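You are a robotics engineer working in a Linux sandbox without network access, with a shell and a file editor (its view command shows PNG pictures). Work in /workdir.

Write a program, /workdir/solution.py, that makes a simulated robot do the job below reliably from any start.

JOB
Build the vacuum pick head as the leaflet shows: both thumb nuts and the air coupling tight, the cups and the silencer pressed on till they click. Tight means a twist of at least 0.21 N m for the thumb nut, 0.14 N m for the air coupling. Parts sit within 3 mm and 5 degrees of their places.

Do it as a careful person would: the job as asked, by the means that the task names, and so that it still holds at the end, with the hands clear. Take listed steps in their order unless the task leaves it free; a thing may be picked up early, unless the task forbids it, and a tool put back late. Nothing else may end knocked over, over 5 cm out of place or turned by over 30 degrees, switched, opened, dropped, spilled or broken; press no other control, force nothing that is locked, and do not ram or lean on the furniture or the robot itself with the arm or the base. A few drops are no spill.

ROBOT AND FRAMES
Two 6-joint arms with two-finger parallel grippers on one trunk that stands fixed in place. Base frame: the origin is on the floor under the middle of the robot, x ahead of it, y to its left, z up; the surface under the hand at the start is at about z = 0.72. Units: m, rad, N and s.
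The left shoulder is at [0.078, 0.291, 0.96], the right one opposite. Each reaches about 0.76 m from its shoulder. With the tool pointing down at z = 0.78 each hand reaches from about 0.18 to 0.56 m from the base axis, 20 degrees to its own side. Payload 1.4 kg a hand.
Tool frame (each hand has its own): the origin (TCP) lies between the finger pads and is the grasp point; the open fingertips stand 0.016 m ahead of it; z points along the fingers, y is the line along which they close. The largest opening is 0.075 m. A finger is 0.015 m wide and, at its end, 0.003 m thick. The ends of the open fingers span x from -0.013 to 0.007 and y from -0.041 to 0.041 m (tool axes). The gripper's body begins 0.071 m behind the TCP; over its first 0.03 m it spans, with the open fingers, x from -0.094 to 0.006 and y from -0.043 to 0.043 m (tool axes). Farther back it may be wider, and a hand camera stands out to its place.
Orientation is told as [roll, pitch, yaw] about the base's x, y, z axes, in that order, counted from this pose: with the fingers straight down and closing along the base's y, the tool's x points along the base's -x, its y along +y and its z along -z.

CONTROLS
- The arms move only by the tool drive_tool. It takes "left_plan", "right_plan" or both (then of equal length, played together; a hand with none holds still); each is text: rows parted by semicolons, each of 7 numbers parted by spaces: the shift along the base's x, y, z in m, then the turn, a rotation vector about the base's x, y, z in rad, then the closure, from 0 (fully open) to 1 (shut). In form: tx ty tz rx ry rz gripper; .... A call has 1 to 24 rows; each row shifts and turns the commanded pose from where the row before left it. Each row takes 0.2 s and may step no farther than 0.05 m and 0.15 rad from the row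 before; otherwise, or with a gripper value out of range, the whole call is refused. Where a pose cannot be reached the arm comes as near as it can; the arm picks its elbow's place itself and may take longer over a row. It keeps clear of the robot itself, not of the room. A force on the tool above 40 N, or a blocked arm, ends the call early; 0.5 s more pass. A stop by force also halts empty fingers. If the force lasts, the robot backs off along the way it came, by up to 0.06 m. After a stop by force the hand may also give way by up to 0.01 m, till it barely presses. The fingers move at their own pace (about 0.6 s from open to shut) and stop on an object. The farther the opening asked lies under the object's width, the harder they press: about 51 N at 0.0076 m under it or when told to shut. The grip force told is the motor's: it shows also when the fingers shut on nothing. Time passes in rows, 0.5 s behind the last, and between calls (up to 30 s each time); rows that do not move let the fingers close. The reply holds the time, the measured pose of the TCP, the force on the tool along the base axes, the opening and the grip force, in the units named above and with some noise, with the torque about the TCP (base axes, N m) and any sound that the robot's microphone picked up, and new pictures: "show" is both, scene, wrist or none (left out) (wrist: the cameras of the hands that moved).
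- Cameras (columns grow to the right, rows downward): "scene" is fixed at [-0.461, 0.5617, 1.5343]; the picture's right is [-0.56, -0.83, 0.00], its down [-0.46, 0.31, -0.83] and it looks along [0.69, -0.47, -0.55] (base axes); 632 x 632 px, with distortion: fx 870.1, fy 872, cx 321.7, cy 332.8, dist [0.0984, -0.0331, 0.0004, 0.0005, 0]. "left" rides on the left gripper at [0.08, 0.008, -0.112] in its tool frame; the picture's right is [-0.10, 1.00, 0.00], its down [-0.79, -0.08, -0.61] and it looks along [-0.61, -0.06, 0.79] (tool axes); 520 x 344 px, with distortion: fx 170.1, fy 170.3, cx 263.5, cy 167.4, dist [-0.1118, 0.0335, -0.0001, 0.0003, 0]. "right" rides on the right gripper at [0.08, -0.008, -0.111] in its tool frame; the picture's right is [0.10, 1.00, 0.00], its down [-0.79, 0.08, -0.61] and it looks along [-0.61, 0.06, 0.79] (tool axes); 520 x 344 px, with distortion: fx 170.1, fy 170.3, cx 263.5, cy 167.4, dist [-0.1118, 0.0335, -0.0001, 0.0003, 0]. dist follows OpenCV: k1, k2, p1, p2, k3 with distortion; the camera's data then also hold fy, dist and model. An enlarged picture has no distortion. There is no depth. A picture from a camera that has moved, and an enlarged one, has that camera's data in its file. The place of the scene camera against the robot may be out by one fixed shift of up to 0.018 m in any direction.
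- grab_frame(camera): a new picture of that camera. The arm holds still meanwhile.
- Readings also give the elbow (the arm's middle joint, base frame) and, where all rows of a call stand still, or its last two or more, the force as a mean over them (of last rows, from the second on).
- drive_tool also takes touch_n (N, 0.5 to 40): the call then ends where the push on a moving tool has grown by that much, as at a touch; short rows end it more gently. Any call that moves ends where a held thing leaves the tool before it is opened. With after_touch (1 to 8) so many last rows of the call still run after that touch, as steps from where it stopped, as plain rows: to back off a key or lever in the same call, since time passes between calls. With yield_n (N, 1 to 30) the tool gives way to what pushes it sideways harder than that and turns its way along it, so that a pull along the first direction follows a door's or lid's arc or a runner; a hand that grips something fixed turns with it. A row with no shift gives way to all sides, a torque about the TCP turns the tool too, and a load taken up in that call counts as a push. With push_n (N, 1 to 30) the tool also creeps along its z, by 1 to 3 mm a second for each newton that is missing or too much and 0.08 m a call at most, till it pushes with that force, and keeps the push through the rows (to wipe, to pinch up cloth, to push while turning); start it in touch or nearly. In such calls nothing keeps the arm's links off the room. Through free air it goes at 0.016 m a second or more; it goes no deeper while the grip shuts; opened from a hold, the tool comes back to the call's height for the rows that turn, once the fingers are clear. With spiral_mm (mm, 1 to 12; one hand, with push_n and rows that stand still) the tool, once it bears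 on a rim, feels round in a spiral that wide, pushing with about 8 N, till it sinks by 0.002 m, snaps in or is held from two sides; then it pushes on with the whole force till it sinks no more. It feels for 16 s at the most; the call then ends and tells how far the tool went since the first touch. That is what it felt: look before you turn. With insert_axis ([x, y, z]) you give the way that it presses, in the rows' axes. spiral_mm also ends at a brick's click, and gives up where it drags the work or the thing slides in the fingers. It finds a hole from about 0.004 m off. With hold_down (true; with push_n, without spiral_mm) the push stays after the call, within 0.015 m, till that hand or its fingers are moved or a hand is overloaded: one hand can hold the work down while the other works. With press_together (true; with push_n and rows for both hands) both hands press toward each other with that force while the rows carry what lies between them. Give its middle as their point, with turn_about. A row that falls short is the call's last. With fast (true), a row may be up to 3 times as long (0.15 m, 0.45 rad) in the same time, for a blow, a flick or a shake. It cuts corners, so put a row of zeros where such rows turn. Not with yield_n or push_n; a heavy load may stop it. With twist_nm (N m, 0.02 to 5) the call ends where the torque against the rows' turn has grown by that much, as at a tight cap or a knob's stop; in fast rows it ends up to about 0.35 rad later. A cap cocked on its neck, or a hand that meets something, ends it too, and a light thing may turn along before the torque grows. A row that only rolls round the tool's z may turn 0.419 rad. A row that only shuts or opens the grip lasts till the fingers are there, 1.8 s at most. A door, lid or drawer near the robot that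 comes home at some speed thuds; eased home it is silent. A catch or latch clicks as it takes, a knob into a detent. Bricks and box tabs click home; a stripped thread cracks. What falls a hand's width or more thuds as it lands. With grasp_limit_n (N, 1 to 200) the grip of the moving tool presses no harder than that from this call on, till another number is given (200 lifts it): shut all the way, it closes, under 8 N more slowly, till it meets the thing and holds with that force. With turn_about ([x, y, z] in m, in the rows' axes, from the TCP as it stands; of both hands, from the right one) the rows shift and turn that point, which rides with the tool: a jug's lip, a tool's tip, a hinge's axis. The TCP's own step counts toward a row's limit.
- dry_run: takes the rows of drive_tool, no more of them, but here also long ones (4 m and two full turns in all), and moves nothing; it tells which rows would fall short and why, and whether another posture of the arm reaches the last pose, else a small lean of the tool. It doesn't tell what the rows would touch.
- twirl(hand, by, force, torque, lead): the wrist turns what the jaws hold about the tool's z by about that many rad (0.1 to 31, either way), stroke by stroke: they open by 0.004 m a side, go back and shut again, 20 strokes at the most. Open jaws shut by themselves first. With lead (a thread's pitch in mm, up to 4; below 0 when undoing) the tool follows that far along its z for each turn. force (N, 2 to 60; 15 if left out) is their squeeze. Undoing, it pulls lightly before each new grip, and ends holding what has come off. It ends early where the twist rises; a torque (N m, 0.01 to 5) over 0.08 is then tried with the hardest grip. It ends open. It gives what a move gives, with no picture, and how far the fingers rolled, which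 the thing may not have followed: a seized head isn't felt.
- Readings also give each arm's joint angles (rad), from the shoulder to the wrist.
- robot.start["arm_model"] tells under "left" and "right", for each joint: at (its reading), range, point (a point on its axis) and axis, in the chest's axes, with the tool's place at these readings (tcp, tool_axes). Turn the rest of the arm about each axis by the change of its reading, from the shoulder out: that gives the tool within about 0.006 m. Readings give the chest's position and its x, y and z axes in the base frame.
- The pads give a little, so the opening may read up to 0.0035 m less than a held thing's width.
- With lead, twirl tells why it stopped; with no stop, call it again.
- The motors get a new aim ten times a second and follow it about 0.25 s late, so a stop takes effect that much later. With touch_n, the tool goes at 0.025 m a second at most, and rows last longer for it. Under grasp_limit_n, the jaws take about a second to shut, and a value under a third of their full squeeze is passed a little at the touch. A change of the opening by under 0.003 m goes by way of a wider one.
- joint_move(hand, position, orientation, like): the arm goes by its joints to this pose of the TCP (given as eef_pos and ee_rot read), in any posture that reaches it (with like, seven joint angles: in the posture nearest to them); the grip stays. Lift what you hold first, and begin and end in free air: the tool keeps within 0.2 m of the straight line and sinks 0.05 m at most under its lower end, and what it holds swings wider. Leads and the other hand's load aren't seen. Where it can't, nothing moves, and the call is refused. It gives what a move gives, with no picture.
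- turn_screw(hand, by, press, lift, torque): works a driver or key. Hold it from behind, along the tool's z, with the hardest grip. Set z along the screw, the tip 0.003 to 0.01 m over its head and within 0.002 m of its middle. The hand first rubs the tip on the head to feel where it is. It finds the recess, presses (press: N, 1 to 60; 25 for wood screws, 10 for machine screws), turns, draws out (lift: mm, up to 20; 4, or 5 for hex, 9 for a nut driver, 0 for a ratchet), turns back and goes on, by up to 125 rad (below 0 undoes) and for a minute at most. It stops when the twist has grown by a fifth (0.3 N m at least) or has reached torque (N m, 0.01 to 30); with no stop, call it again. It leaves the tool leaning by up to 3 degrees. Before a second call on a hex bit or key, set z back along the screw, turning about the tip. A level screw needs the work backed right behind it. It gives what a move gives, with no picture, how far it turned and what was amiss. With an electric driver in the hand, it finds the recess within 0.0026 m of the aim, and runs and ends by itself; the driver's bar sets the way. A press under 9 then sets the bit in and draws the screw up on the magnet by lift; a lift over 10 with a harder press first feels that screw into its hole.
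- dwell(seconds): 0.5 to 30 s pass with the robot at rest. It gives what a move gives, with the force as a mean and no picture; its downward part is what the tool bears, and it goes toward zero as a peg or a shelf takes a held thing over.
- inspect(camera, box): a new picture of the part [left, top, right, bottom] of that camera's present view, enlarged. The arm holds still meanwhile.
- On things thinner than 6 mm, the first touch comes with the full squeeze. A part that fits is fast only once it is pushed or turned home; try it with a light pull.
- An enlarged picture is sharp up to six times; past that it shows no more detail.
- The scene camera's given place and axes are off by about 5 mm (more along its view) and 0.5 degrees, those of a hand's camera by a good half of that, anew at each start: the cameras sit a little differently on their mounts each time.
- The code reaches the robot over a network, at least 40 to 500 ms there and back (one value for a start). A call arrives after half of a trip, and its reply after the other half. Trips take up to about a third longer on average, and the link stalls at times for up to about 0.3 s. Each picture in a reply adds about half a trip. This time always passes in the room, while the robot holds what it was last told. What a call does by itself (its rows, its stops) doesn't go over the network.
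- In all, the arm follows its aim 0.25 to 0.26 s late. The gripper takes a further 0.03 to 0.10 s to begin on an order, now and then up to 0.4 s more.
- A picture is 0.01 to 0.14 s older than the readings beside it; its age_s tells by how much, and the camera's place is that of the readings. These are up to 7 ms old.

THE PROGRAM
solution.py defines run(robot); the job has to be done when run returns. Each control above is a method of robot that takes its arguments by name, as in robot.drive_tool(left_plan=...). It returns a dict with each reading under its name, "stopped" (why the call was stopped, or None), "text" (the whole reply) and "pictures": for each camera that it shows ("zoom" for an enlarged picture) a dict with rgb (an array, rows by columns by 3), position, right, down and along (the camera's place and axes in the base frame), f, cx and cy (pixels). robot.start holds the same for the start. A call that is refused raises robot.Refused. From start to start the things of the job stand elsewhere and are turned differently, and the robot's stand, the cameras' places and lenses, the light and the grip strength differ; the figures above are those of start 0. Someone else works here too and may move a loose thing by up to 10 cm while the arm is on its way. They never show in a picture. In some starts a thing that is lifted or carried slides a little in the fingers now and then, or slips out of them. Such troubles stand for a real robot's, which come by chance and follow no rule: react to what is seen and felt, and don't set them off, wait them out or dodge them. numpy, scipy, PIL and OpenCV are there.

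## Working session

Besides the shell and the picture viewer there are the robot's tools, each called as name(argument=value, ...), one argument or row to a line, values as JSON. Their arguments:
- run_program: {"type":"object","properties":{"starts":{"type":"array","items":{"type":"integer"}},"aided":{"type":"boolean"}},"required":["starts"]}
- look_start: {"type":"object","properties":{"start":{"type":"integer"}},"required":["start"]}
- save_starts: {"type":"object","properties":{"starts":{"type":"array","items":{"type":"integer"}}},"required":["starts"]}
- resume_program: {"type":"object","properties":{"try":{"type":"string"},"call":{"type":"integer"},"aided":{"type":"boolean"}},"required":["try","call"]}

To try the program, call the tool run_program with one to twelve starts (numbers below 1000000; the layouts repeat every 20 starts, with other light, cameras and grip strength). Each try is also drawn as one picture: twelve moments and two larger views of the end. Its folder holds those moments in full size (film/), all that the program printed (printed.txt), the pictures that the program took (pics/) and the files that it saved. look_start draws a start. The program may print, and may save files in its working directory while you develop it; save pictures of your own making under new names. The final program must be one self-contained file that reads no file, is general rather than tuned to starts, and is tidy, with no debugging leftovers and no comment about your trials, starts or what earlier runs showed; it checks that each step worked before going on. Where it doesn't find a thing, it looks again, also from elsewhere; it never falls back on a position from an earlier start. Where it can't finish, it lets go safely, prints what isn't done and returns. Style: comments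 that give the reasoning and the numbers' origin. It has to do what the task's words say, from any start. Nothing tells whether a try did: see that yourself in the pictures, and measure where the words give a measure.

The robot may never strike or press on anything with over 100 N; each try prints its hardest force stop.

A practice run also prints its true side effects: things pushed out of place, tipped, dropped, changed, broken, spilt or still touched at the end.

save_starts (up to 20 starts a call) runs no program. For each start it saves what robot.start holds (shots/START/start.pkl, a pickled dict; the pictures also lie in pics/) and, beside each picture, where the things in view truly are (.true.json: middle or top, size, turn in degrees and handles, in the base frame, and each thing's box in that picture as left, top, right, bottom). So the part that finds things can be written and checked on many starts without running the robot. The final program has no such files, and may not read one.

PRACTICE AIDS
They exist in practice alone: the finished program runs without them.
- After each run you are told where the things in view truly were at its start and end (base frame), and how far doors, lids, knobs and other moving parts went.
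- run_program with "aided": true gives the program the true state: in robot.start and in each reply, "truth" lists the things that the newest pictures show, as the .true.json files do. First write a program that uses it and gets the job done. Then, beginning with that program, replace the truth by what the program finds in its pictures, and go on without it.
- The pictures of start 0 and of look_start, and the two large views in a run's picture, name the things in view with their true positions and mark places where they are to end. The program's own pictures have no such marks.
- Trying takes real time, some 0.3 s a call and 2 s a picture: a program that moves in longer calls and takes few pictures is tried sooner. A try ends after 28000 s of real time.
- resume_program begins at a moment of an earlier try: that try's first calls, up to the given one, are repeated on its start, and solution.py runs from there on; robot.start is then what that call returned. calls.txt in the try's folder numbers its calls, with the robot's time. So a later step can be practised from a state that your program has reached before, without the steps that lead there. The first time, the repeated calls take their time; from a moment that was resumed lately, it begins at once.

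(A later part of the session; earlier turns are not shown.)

run_program(
  starts=[83,84,85,87,90,93,94,95,96,97,98,99],
)

```text
start 83: the program ran to its end; ended at 1622 s after 1023 calls; force stops 0; side effects: none; picture: runs/046_start83/film.png
truly, at the start (base frame, m): vacuum manifold middle [0.453, 0.027, 0.749], turned -101.0 degrees; brass stem middle [0.301, 0.317, 0.759], turned -96.0 degrees; brass stem middle [0.296, 0.267, 0.759], turned -96.0 degrees; brass stem middle [0.351, 0.311, 0.759], turned -96.0 degrees; brass stem middle [0.345, 0.262, 0.759], turned -96.0 degrees; brass stem middle [0.4, 0.306, 0.759], turned -96.0 degrees; brass stem middle [0.401, 0.273, 0.759], turned 173.0 degrees; keeper plate middle [0.331, 0.065, 0.74], turned -93.0 degrees; suction cup middle [0.403, -0.219, 0.744], turned -85.0 degrees; suction cup middle [0.407, -0.268, 0.744], turned -85.0 degrees; suction cup middle [0.453, -0.214, 0.744], turned -85.0 degrees; suction cup middle [0.457, -0.264, 0.744], turned -85.0 degrees; suction cup middle [0.502, -0.209, 0.744], turned -85.0 degrees; suction cup middle [0.507, -0.259, 0.744], turned -85.0 degrees; thumb nut middle [0.552, -0.205, 0.739], turned -85.0 degrees; thumb nut middle [0.557, -0.254, 0.739], turned -85.0 degrees
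truly, at the end (base frame, m): vacuum manifold middle [0.454, 0.026, 0.749], turned -102.0 degrees; brass stem middle [0.476, 0.005, 0.761], turned -55.0 degrees; brass stem middle [0.469, -0.026, 0.761], turned -27.0 degrees; brass stem middle [0.482, 0.036, 0.761], turned -133.0 degrees; brass stem middle [0.462, -0.057, 0.761], turned -132.0 degrees; brass stem middle [0.489, 0.068, 0.761], turned -128.0 degrees; brass stem middle [0.495, 0.099, 0.761], turned 151.0 degrees; keeper plate middle [0.48, 0.022, 0.762], turned -102.0 degrees; suction cup middle [0.489, 0.068, 0.792], turned -57.0 degrees; suction cup middle [0.495, 0.099, 0.792], turned -45.0 degrees; suction cup middle [0.476, 0.005, 0.792], turned -44.0 degrees; suction cup middle [0.482, 0.036, 0.792], turned -40.0 degrees; suction cup middle [0.462, -0.057, 0.792], turned -104.0 degrees; suction cup middle [0.469, -0.026, 0.792], turned -5.0 degrees; thumb nut middle [0.453, -0.103, 0.773], turned -107.0 degrees; thumb nut middle [0.505, 0.144, 0.773], turned -97.0 degrees
The pick head is built.

start 84: the program ran to its end; ended at 975 s after 602 calls; force stops 0; side effects: none; picture: runs/046_start84/film.png
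truly, at the start (base frame, m): vacuum manifold middle [0.474, -0.081, 0.749], turned -68.0 degrees; brass stem middle [0.412, 0.28, 0.759], turned -122.0 degrees; brass stem middle [0.385, 0.238, 0.759], turned -122.0 degrees; brass stem middle [0.454, 0.254, 0.759], turned -122.0 degrees; brass stem middle [0.428, 0.211, 0.759], turned -122.0 degrees; brass stem middle [0.497, 0.227, 0.759], turned -122.0 degrees; brass stem middle [0.47, 0.185, 0.759], turned -122.0 degrees; keeper plate middle [0.334, -0.059, 0.74], turned -93.0 degrees; suction cup middle [0.324, -0.287, 0.744], turned -98.0 degrees; suction cup middle [0.317, -0.336, 0.744], turned -98.0 degrees; suction cup middle [0.373, -0.294, 0.744], turned -98.0 degrees; suction cup middle [0.367, -0.343, 0.744], turned -98.0 degrees; suction cup middle [0.423, -0.3, 0.744], turned -98.0 degrees; suction cup middle [0.416, -0.35, 0.744], turned -98.0 degrees; thumb nut middle [0.472, -0.307, 0.739], turned -98.0 degrees; thumb nut middle [0.466, -0.357, 0.739], turned -98.0 degrees
truly, at the end (base frame, m): vacuum manifold middle [0.474, -0.079, 0.749], turned -69.0 degrees; brass stem middle [0.515, -0.114, 0.761], turned -164.0 degrees; brass stem middle [0.526, -0.144, 0.761], turned -156.0 degrees; brass stem middle [0.492, -0.055, 0.761], turned -158.0 degrees; brass stem middle [0.504, -0.085, 0.761], turned -151.0 degrees; brass stem middle [0.469, 0.005, 0.761], turned 120.0 degrees; brass stem middle [0.48, -0.024, 0.761], turned -146.0 degrees; keeper plate middle [0.497, -0.07, 0.762], turned -69.0 degrees; suction cup middle [0.324, -0.287, 0.744], turned -98.0 degrees; suction cup middle [0.317, -0.336, 0.744], turned -98.0 degrees; suction cup middle [0.373, -0.294, 0.744], turned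 -98.0 degrees; suction cup middle [0.367, -0.343, 0.744], turned -98.0 degrees; suction cup middle [0.423, -0.3, 0.744], turned -98.0 degrees; suction cup middle [0.416, -0.35, 0.744], turned -98.0 degrees; thumb nut middle [0.543, -0.187, 0.781], turned -164.0 degrees; thumb nut middle [0.453, 0.048, 0.773], turned -85.0 degrees
Not yet: the manifold is not where it was.
Not yet: the left hand was stopped: stopped in row 3 (left hand): the held thing left the tool; the commanded pose is now the measured one.
Not yet: the manifold is not where it was.
Not yet: the manifold is not where it was.
Not yet: the manifold is not where it was.
Not yet: the manifold is not where it was.
Not yet: the manifold is not where it was.
Not yet: the manifold is not where it was.
Stopped: six tries in a row have failed.
Traceback (most recent call last):
  File "solution.py", line 2410, in run
    stage()
    ~~~~~^^
  File "solution.py", line 2301, in work
    self.persist(lambda: self.fill(place), place)
    ~~~~~~~~~~~~^^^^^^^^^^^^^^^^^^^^^^^^^^^^^^^^^
  File "solution.py", line 2315, in persist
    raise Trouble("six tries in a row have failed")
<run_path>.Trouble: six tries in a row have failed

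Not done: the nut at +126 mm along the manifold; the cup at -80 mm along the manifold; the cup at -48 mm along the manifold; the cup at -16 mm along the manifold; the cup at +16 mm along the manifold; the cup at +48 mm along the manifold; the cup at +80 mm along the manifold; the coupling at -32 mm along the manifold; the silencer at +32 mm along the manifold.

start 85: the program ran to its end; ended at 1614 s after 956 calls; force stops 0; side effects: none; picture: runs/046_start85/film.png
truly, at the start (base frame, m): vacuum manifold middle [0.422, -0.031, 0.749], turned -102.0 degrees; brass stem middle [0.411, 0.287, 0.759], turned -80.0 degrees; brass stem middle [0.419, 0.238, 0.759], turned -80.0 degrees; brass stem middle [0.46, 0.295, 0.759], turned -80.0 degrees; brass stem middle [0.469, 0.246, 0.759], turned -80.0 degrees; brass stem middle [0.51, 0.304, 0.759], turned -80.0 degrees; brass stem middle [0.518, 0.254, 0.759], turned -80.0 degrees; keeper plate middle [0.263, 0.033, 0.74], turned -90.0 degrees; suction cup middle [0.278, -0.243, 0.744], turned -92.0 degrees; suction cup middle [0.276, -0.293, 0.744], turned -92.0 degrees; suction cup middle [0.317, -0.233, 0.744], turned 133.0 degrees; suction cup middle [0.326, -0.295, 0.744], turned -92.0 degrees; suction cup middle [0.378, -0.247, 0.744], turned -92.0 degrees; suction cup middle [0.376, -0.297, 0.744], turned -92.0 degrees; thumb nut middle [0.428, -0.249, 0.739], turned -92.0 degrees; thumb nut middle [0.426, -0.299, 0.739], turned -92.0 degrees
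truly, at the end (base frame, m): vacuum manifold middle [0.423, -0.03, 0.749], turned -102.0 degrees; brass stem middle [0.431, -0.114, 0.761], turned -127.0 degrees; brass stem middle [0.438, -0.083, 0.761], turned -117.0 degrees; brass stem middle [0.445, -0.052, 0.761], turned -123.0 degrees; brass stem middle [0.452, -0.02, 0.761], turned -14.0 degrees; brass stem middle [0.458, 0.011, 0.761], turned -117.0 degrees; brass stem middle [0.465, 0.042, 0.761], turned -108.0 degrees; keeper plate middle [0.449, -0.037, 0.762], turned -102.0 degrees; suction cup middle [0.452, -0.02, 0.792], turned 159.0 degrees; suction cup middle [0.431, -0.114, 0.792], turned 34.0 degrees; suction cup middle [0.458, 0.011, 0.792], turned 78.0 degrees; suction cup middle [0.465, 0.042, 0.792], turned -52.0 degrees; suction cup middle [0.438, -0.083, 0.792], turned -31.0 degrees; suction cup middle [0.445, -0.052, 0.792], turned -19.0 degrees; thumb nut middle [0.422, -0.159, 0.773], turned -145.0 degrees; thumb nut middle [0.475, 0.087, 0.773], turned -84.0 degrees
The pick head is built.

start 87: the program ran to its end; ended at 1566 s after 939 calls; force stops 0; side effects: none; picture: runs/046_start87/film.png
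truly, at the start (base frame, m): vacuum manifold middle [0.529, 0.012, 0.749], turned 83.0 degrees; brass stem middle [0.381, 0.261, 0.759], turned -88.0 degrees; brass stem middle [0.383, 0.211, 0.759], turned -88.0 degrees; brass stem middle [0.431, 0.263, 0.759], turned -88.0 degrees; brass stem middle [0.433, 0.213, 0.759], turned -88.0 degrees; brass stem middle [0.481, 0.265, 0.759], turned -88.0 degrees; brass stem middle [0.483, 0.215, 0.759], turned -88.0 degrees; keeper plate middle [0.419, 0.02, 0.74], turned -93.0 degrees; suction cup middle [0.486, -0.227, 0.744], turned -104.0 degrees; suction cup middle [0.474, -0.276, 0.744], turned -104.0 degrees; suction cup middle [0.534, -0.239, 0.744], turned -104.0 degrees; suction cup middle [0.522, -0.288, 0.744], turned -104.0 degrees; suction cup middle [0.583, -0.252, 0.744], turned -104.0 degrees; suction cup middle [0.57, -0.3, 0.744], turned -104.0 degrees; thumb nut middle [0.631, -0.264, 0.739], turned -104.0 degrees; thumb nut middle [0.619, -0.312, 0.739], turned -104.0 degrees
truly, at the end (base frame, m): vacuum manifold middle [0.514, 0.015, 0.749], turned 88.0 degrees; brass stem middle [0.485, -0.064, 0.761], turned -121.0 degrees; brass stem middle [0.486, -0.032, 0.761], turned -112.0 degrees; brass stem middle [0.488, 0.0, 0.761], turned -118.0 degrees; brass stem middle [0.489, 0.032, 0.761], turned -107.0 degrees; brass stem middle [0.49, 0.064, 0.761], turned -112.0 degrees; brass stem middle [0.492, 0.096, 0.761], turned -103.0 degrees; keeper plate middle [0.488, 0.016, 0.762], turned -92.0 degrees; suction cup middle [0.49, 0.064, 0.792], turned -73.0 degrees; suction cup middle [0.491, 0.096, 0.792], turned -64.0 degrees; suction cup middle [0.488, 0.0, 0.792], turned -56.0 degrees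; suction cup middle [0.489, 0.032, 0.792], turned -58.0 degrees; suction cup middle [0.485, -0.064, 0.792], turned -50.0 degrees; suction cup middle [0.486, -0.032, 0.792], turned -41.0 degrees; thumb nut middle [0.483, -0.11, 0.773], turned -122.0 degrees; thumb nut middle [0.493, 0.142, 0.773], turned -94.0 degrees
The pick head is built.

start 90: the program ran to its end; ended at 1698 s after 955 calls; force stops 0; side effects: none; picture: runs/046_start90/film.png
truly, at the start (base frame, m): vacuum manifold middle [0.54, 0.064, 0.749], turned -97.0 degrees; brass stem middle [0.374, 0.297, 0.759], turned -101.0 degrees; brass stem middle [0.393, 0.267, 0.759], turned -67.0 degrees; brass stem middle [0.409, 0.311, 0.759], turned -79.0 degrees; brass stem middle [0.439, 0.286, 0.759], turned -67.0 degrees; brass stem middle [0.465, 0.352, 0.759], turned -67.0 degrees; brass stem middle [0.485, 0.306, 0.759], turned -67.0 degrees; keeper plate middle [0.363, -0.024, 0.74], turned -85.0 degrees; suction cup middle [0.49, -0.184, 0.744], turned -103.0 degrees; suction cup middle [0.479, -0.233, 0.744], turned -103.0 degrees; suction cup middle [0.539, -0.195, 0.744], turned -103.0 degrees; suction cup middle [0.528, -0.244, 0.744], turned -103.0 degrees; suction cup middle [0.588, -0.207, 0.744], turned -103.0 degrees; suction cup middle [0.576, -0.255, 0.744], turned -103.0 degrees; thumb nut middle [0.636, -0.218, 0.739], turned -103.0 degrees; thumb nut middle [0.625, -0.267, 0.739], turned -103.0 degrees
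truly, at the end (base frame, m): vacuum manifold middle [0.519, 0.066, 0.749], turned -102.0 degrees; brass stem middle [0.529, -0.017, 0.761], turned -134.0 degrees; brass stem middle [0.535, 0.014, 0.761], turned -94.0 degrees; brass stem middle [0.542, 0.045, 0.761], turned -108.0 degrees; brass stem middle [0.548, 0.076, 0.761], turned -90.0 degrees; brass stem middle [0.554, 0.108, 0.761], turned -97.0 degrees; brass stem middle [0.561, 0.139, 0.761], turned -86.0 degrees; keeper plate middle [0.545, 0.061, 0.762], turned -102.0 degrees; suction cup middle [0.561, 0.139, 0.792], turned -70.0 degrees; suction cup middle [0.554, 0.108, 0.792], turned -71.0 degrees; suction cup middle [0.541, 0.045, 0.792], turned -79.0 degrees; suction cup middle [0.548, 0.076, 0.792], turned -71.0 degrees; suction cup middle [0.529, -0.017, 0.792], turned -71.0 degrees; suction cup middle [0.535, 0.014, 0.792], turned -74.0 degrees; thumb nut middle [0.52, -0.063, 0.773], turned -117.0 degrees; thumb nut middle [0.57, 0.184, 0.773], turned -77.0 degrees
The pick head is built.

start 93: the program ran to its end; ended at 1841 s after 985 calls; force stops 0; side effects: none; picture: runs/046_start93/film.png
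truly, at the start (base frame, m): vacuum manifold middle [0.478, 0.029, 0.749], turned 86.0 degrees; brass stem middle [0.352, 0.302, 0.759], turned -59.0 degrees; brass stem middle [0.378, 0.259, 0.759], turned -59.0 degrees; brass stem middle [0.395, 0.328, 0.759], turned -59.0 degrees; brass stem middle [0.42, 0.285, 0.759], turned -59.0 degrees; brass stem middle [0.437, 0.354, 0.759], turned -59.0 degrees; brass stem middle [0.47, 0.325, 0.759], turned -36.0 degrees; keeper plate middle [0.288, 0.002, 0.74], turned -86.0 degrees; suction cup middle [0.381, -0.188, 0.744], turned -106.0 degrees; suction cup middle [0.367, -0.236, 0.744], turned -106.0 degrees; suction cup middle [0.441, -0.226, 0.741], turned -131.0 degrees; suction cup middle [0.415, -0.25, 0.744], turned -106.0 degrees; suction cup middle [0.477, -0.215, 0.744], turned -106.0 degrees; suction cup middle [0.463, -0.263, 0.744], turned -106.0 degrees; thumb nut middle [0.525, -0.229, 0.739], turned -106.0 degrees; thumb nut middle [0.512, -0.277, 0.739], turned -106.0 degrees
truly, at the end (base frame, m): vacuum manifold middle [0.477, 0.03, 0.749], turned 86.0 degrees; brass stem middle [0.445, -0.048, 0.761], turned -102.0 degrees; brass stem middle [0.448, -0.016, 0.761], turned 11.0 degrees; brass stem middle [0.45, 0.016, 0.761], turned -100.0 degrees; brass stem middle [0.452, 0.047, 0.761], turned -49.0 degrees; brass stem middle [0.455, 0.079, 0.761], turned -97.0 degrees; brass stem middle [0.457, 0.112, 0.761], turned -75.0 degrees; keeper plate middle [0.451, 0.032, 0.762], turned -94.0 degrees; suction cup middle [0.455, 0.08, 0.792], turned -81.0 degrees; suction cup middle [0.457, 0.112, 0.792], turned -71.0 degrees; suction cup middle [0.445, -0.048, 0.792], turned 20.0 degrees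; suction cup middle [0.452, 0.047, 0.792], turned -61.0 degrees; suction cup middle [0.45, 0.016, 0.792], turned -57.0 degrees; suction cup middle [0.448, -0.016, 0.792], turned -145.0 degrees; thumb nut middle [0.442, -0.094, 0.773], turned -73.0 degrees; thumb nut middle [0.46, 0.157, 0.773], turned -98.0 degrees
The pick head is built.

start 94: the program ran to its end; ended at 1503 s after 868 calls; force stops 0; side effects: none; picture: runs/046_start94/film.png
truly, at the start (base frame, m): vacuum manifold middle [0.503, -0.056, 0.749], turned 98.0 degrees; brass stem middle [0.476, 0.29, 0.759], turned -118.0 degrees; brass stem middle [0.521, 0.191, 0.759], turned -18.0 degrees; brass stem middle [0.53, 0.252, 0.759], turned 11.0 degrees; brass stem middle [0.497, 0.222, 0.759], turned -118.0 degrees; brass stem middle [0.557, 0.217, 0.759], turned 93.0 degrees; brass stem middle [0.549, 0.176, 0.759], turned 62.0 degrees; keeper plate middle [0.372, 0.016, 0.74], turned -94.0 degrees; suction cup middle [0.447, -0.256, 0.744], turned -102.0 degrees; suction cup middle [0.437, -0.305, 0.744], turned -102.0 degrees; suction cup middle [0.496, -0.267, 0.744], turned -102.0 degrees; suction cup middle [0.486, -0.316, 0.744], turned -102.0 degrees; suction cup middle [0.545, -0.277, 0.744], turned -102.0 degrees; suction cup middle [0.534, -0.326, 0.744], turned -102.0 degrees; thumb nut middle [0.594, -0.287, 0.739], turned -102.0 degrees; thumb nut middle [0.583, -0.336, 0.739], turned -102.0 degrees
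truly, at the end (base frame, m): vacuum manifold middle [0.505, -0.056, 0.749], turned 97.0 degrees; brass stem middle [0.489, -0.138, 0.761], turned -164.0 degrees; brass stem middle [0.478, -0.043, 0.761], turned -37.0 degrees; brass stem middle [0.481, -0.075, 0.761], turned -28.0 degrees; brass stem middle [0.485, -0.106, 0.761], turned -154.0 degrees; brass stem middle [0.474, -0.011, 0.761], turned 63.0 degrees; brass stem middle [0.47, 0.021, 0.761], turned 49.0 degrees; keeper plate middle [0.479, -0.058, 0.762], turned -83.0 degrees; suction cup middle [0.474, -0.011, 0.792], turned -151.0 degrees; suction cup middle [0.47, 0.021, 0.792], turned -62.0 degrees; suction cup middle [0.481, -0.075, 0.792], turned -136.0 degrees; suction cup middle [0.478, -0.043, 0.792], turned -137.0 degrees; suction cup middle [0.489, -0.138, 0.792], turned -92.0 degrees; suction cup middle [0.485, -0.107, 0.792], turned -93.0 degrees; thumb nut middle [0.495, -0.184, 0.773], turned -125.0 degrees; thumb nut middle [0.465, 0.066, 0.773], turned -94.0 degrees
The pick head is built.

start 95: the program ran to its end; ended at 1517 s after 875 calls; force stops 0; side effects: none; picture: runs/046_start95/film.png
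truly, at the start (base frame, m): vacuum manifold middle [0.488, -0.062, 0.749], turned -94.0 degrees; brass stem middle [0.43, 0.246, 0.759], turned -105.0 degrees; brass stem middle [0.417, 0.198, 0.759], turned -105.0 degrees; brass stem middle [0.478, 0.233, 0.759], turned -105.0 degrees; brass stem middle [0.465, 0.185, 0.759], turned -105.0 degrees; brass stem middle [0.526, 0.22, 0.759], turned -105.0 degrees; brass stem middle [0.513, 0.171, 0.759], turned -105.0 degrees; keeper plate middle [0.363, -0.042, 0.74], turned -88.0 degrees; suction cup middle [0.389, -0.281, 0.744], turned -96.0 degrees; suction cup middle [0.384, -0.33, 0.744], turned -96.0 degrees; suction cup middle [0.439, -0.286, 0.744], turned -96.0 degrees; suction cup middle [0.434, -0.335, 0.744], turned -96.0 degrees; suction cup middle [0.489, -0.291, 0.744], turned -96.0 degrees; suction cup middle [0.483, -0.341, 0.744], turned -96.0 degrees; thumb nut middle [0.538, -0.296, 0.739], turned -96.0 degrees; thumb nut middle [0.533, -0.346, 0.739], turned -96.0 degrees
truly, at the end (base frame, m): vacuum manifold middle [0.486, -0.062, 0.749], turned -96.0 degrees; brass stem middle [0.504, -0.144, 0.761], turned -146.0 degrees; brass stem middle [0.507, -0.112, 0.761], turned -134.0 degrees; brass stem middle [0.51, -0.081, 0.761], turned -139.0 degrees; brass stem middle [0.513, -0.049, 0.761], turned -129.0 degrees; brass stem middle [0.52, 0.015, 0.761], turned -129.0 degrees; brass stem middle [0.516, -0.016, 0.761], turned -128.0 degrees; keeper plate middle [0.512, -0.065, 0.762], turned -96.0 degrees; suction cup middle [0.516, -0.016, 0.792], turned -46.0 degrees; suction cup middle [0.52, 0.015, 0.792], turned -54.0 degrees; suction cup middle [0.51, -0.081, 0.792], turned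 -171.0 degrees; suction cup middle [0.513, -0.049, 0.792], turned -30.0 degrees; suction cup middle [0.504, -0.144, 0.792], turned -17.0 degrees; suction cup middle [0.507, -0.112, 0.792], turned -6.0 degrees; thumb nut middle [0.499, -0.19, 0.773], turned -120.0 degrees; thumb nut middle [0.525, 0.061, 0.773], turned -89.0 degrees
The pick head is built.

start 96: the program ran to its end; ended at 1756 s after 854 calls; force stops 0; side effects: none; picture: runs/046_start96/film.png
truly, at the start (base frame, m): vacuum manifold middle [0.466, 0.006, 0.749], turned -76.0 degrees; brass stem middle [0.372, 0.268, 0.759], turned -92.0 degrees; brass stem middle [0.37, 0.218, 0.759], turned -92.0 degrees; brass stem middle [0.422, 0.266, 0.759], turned -92.0 degrees; brass stem middle [0.42, 0.216, 0.759], turned -92.0 degrees; brass stem middle [0.472, 0.264, 0.759], turned -92.0 degrees; brass stem middle [0.47, 0.214, 0.759], turned -92.0 degrees; keeper plate middle [0.275, -0.032, 0.74], turned -101.0 degrees; suction cup middle [0.368, -0.271, 0.744], turned -77.0 degrees; suction cup middle [0.38, -0.319, 0.744], turned -77.0 degrees; suction cup middle [0.417, -0.259, 0.744], turned -77.0 degrees; suction cup middle [0.428, -0.308, 0.744], turned -77.0 degrees; suction cup middle [0.466, -0.248, 0.744], turned -77.0 degrees; suction cup middle [0.477, -0.296, 0.744], turned -77.0 degrees; thumb nut middle [0.514, -0.236, 0.739], turned -77.0 degrees; thumb nut middle [0.526, -0.285, 0.739], turned -77.0 degrees
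truly, at the end (base frame, m): vacuum manifold middle [0.466, 0.006, 0.749], turned -76.0 degrees; brass stem middle [0.51, -0.065, 0.761], turned -127.0 degrees; brass stem middle [0.502, -0.034, 0.761], turned -116.0 degrees; brass stem middle [0.495, -0.003, 0.761], turned -113.0 degrees; brass stem middle [0.487, 0.028, 0.761], turned -20.0 degrees; brass stem middle [0.479, 0.06, 0.761], turned -69.0 degrees; brass stem middle [0.472, 0.09, 0.761], turned -98.0 degrees; keeper plate middle [0.491, 0.013, 0.762], turned -76.0 degrees; suction cup middle [0.472, 0.09, 0.792], turned -37.0 degrees; suction cup middle [0.479, 0.06, 0.792], turned -12.0 degrees; suction cup middle [0.487, 0.028, 0.792], turned -15.0 degrees; suction cup middle [0.495, -0.003, 0.792], turned -10.0 degrees; suction cup middle [0.502, -0.034, 0.792], turned -12.0 degrees; suction cup middle [0.51, -0.065, 0.792], turned -149.0 degrees; thumb nut middle [0.461, 0.135, 0.773], turned -74.0 degrees; thumb nut middle [0.521, -0.11, 0.773], turned -93.0 degrees
The pick head is built.

start 97: the program ran to its end; ended at 1568 s after 889 calls; force stops 0; side effects: none; picture: runs/046_start97/film.png
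truly, at the start (base frame, m): vacuum manifold middle [0.508, -0.034, 0.749], turned 94.0 degrees; brass stem middle [0.362, 0.368, 0.759], turned -122.0 degrees; brass stem middle [0.335, 0.325, 0.759], turned -122.0 degrees; brass stem middle [0.404, 0.341, 0.759], turned -122.0 degrees; brass stem middle [0.378, 0.299, 0.759], turned -122.0 degrees; brass stem middle [0.447, 0.314, 0.759], turned -122.0 degrees; brass stem middle [0.42, 0.272, 0.759], turned -122.0 degrees; keeper plate middle [0.382, -0.078, 0.74], turned -74.0 degrees; suction cup middle [0.404, -0.261, 0.744], turned -90.0 degrees; suction cup middle [0.404, -0.311, 0.744], turned -90.0 degrees; suction cup middle [0.454, -0.261, 0.744], turned -90.0 degrees; suction cup middle [0.454, -0.311, 0.744], turned -90.0 degrees; suction cup middle [0.504, -0.261, 0.744], turned -90.0 degrees; suction cup middle [0.504, -0.311, 0.744], turned -90.0 degrees; thumb nut middle [0.554, -0.262, 0.739], turned -90.0 degrees; thumb nut middle [0.554, -0.312, 0.739], turned -90.0 degrees
truly, at the end (base frame, m): vacuum manifold middle [0.495, -0.034, 0.749], turned 93.0 degrees; brass stem middle [0.472, -0.083, 0.761], turned -179.0 degrees; brass stem middle [0.474, -0.115, 0.761], turned -174.0 degrees; brass stem middle [0.468, -0.019, 0.761], turned -169.0 degrees; brass stem middle [0.47, -0.051, 0.761], turned -164.0 degrees; brass stem middle [0.464, 0.045, 0.761], turned -158.0 degrees; brass stem middle [0.466, 0.013, 0.761], turned -51.0 degrees; keeper plate middle [0.469, -0.035, 0.762], turned -87.0 degrees; suction cup middle [0.466, 0.013, 0.792], turned -19.0 degrees; suction cup middle [0.464, 0.045, 0.792], turned -49.0 degrees; suction cup middle [0.47, -0.051, 0.792], turned -5.0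 degrees; suction cup middle [0.468, -0.019, 0.792], turned -154.0 degrees; suction cup middle [0.474, -0.115, 0.792], turned -142.0 degrees; suction cup middle [0.471, -0.083, 0.792], turned -132.0 degrees; thumb nut middle [0.461, 0.091, 0.773], turned -90.0 degrees; thumb nut middle [0.477, -0.161, 0.773], turned -109.0 degrees
The pick head is built.

start 98: the program ran to its end; ended at 1645 s after 871 calls; force stops 0; side effects: none; picture: runs/046_start98/film.png
truly, at the start (base frame, m): vacuum manifold middle [0.471, 0.092, 0.749], turned -107.0 degrees; brass stem middle [0.311, 0.349, 0.759], turned -86.0 degrees; brass stem middle [0.314, 0.299, 0.759], turned -86.0 degrees; brass stem middle [0.361, 0.353, 0.759], turned -86.0 degrees; brass stem middle [0.364, 0.303, 0.759], turned -86.0 degrees; brass stem middle [0.411, 0.356, 0.759], turned -86.0 degrees; brass stem middle [0.414, 0.306, 0.759], turned -86.0 degrees; keeper plate middle [0.31, 0.1, 0.74], turned -85.0 degrees; suction cup middle [0.313, -0.188, 0.744], turned -88.0 degrees; suction cup middle [0.314, -0.238, 0.744], turned -88.0 degrees; suction cup middle [0.371, -0.179, 0.744], turned 91.0 degrees; suction cup middle [0.364, -0.236, 0.744], turned -88.0 degrees; suction cup middle [0.413, -0.185, 0.744], turned -88.0 degrees; suction cup middle [0.414, -0.235, 0.744], turned -88.0 degrees; thumb nut middle [0.462, -0.183, 0.739], turned -88.0 degrees; thumb nut middle [0.464, -0.233, 0.739], turned -88.0 degrees
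truly, at the end (base frame, m): vacuum manifold middle [0.472, 0.093, 0.749], turned -107.0 degrees; brass stem middle [0.483, 0.039, 0.761], turned -139.0 degrees; brass stem middle [0.474, 0.009, 0.761], turned -30.0 degrees; brass stem middle [0.501, 0.101, 0.761], turned -122.0 degrees; brass stem middle [0.492, 0.07, 0.761], turned -116.0 degrees; brass stem middle [0.52, 0.162, 0.761], turned -114.0 degrees; brass stem middle [0.511, 0.131, 0.761], turned -108.0 degrees; keeper plate middle [0.497, 0.086, 0.762], turned -107.0 degrees; suction cup middle [0.52, 0.162, 0.792], turned -41.0 degrees; suction cup middle [0.493, 0.07, 0.792], turned -91.0 degrees; suction cup middle [0.501, 0.101, 0.792], turned 113.0 degrees; suction cup middle [0.511, 0.131, 0.792], turned -56.0 degrees; suction cup middle [0.474, 0.009, 0.792], turned -58.0 degrees; suction cup middle [0.483, 0.039, 0.792], turned -59.0 degrees; thumb nut middle [0.533, 0.206, 0.773], turned -76.0 degrees; thumb nut middle [0.461, -0.035, 0.773], turned -100.0 degrees
The pick head is built.

start 99: the program ran to its end; ended at 1693 s after 985 calls; force stops 0; side effects: none; picture: runs/046_start99/film.png
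truly, at the start (base frame, m): vacuum manifold middle [0.522, 0.06, 0.749], turned -91.0 degrees; brass stem middle [0.445, 0.307, 0.759], turned -87.0 degrees; brass stem middle [0.447, 0.257, 0.759], turned -87.0 degrees; brass stem middle [0.494, 0.31, 0.759], turned -87.0 degrees; brass stem middle [0.463, 0.151, 0.729], turned -105.0 degrees; brass stem middle [0.544, 0.313, 0.759], turned -87.0 degrees; brass stem middle [0.547, 0.263, 0.759], turned -87.0 degrees; keeper plate middle [0.36, 0.109, 0.74], turned -98.0 degrees; suction cup middle [0.329, -0.213, 0.744], turned -114.0 degrees; suction cup middle [0.308, -0.259, 0.744], turned -114.0 degrees; suction cup middle [0.374, -0.233, 0.744], turned -114.0 degrees; suction cup middle [0.354, -0.279, 0.744], turned -114.0 degrees; suction cup middle [0.42, -0.253, 0.744], turned -114.0 degrees; suction cup middle [0.394, -0.285, 0.744], turned -153.0 degrees; thumb nut middle [0.466, -0.274, 0.739], turned -114.0 degrees; thumb nut middle [0.445, -0.319, 0.739], turned -114.0 degrees
truly, at the end (base frame, m): vacuum manifold middle [0.52, 0.061, 0.749], turned -92.0 degrees; brass stem middle [0.543, -0.019, 0.761], turned -123.0 degrees; brass stem middle [0.544, 0.012, 0.761], turned -112.0 degrees; brass stem middle [0.546, 0.044, 0.761], turned -118.0 degrees; brass stem middle [0.549, 0.14, 0.761], turned 6.0 degrees; brass stem middle [0.547, 0.077, 0.761], turned -115.0 degrees; brass stem middle [0.548, 0.109, 0.761], turned -106.0 degrees; keeper plate middle [0.546, 0.06, 0.762], turned -92.0 degrees; suction cup middle [0.549, 0.14, 0.792], turned -69.0 degrees; suction cup middle [0.544, 0.012, 0.792], turned -120.0 degrees; suction cup middle [0.548, 0.109, 0.792], turned -85.0 degrees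; suction cup middle [0.547, 0.077, 0.792], turned -79.0 degrees; suction cup middle [0.546, 0.044, 0.792], turned -75.0 degrees; suction cup middle [0.543, -0.019, 0.792], turned -84.0 degrees; thumb nut middle [0.542, -0.066, 0.773], turned -129.0 degrees; thumb nut middle [0.551, 0.186, 0.773], turned -59.0 degrees
Not yet: the silencer is not seen properly in the left hand.
The pick head is built.
```

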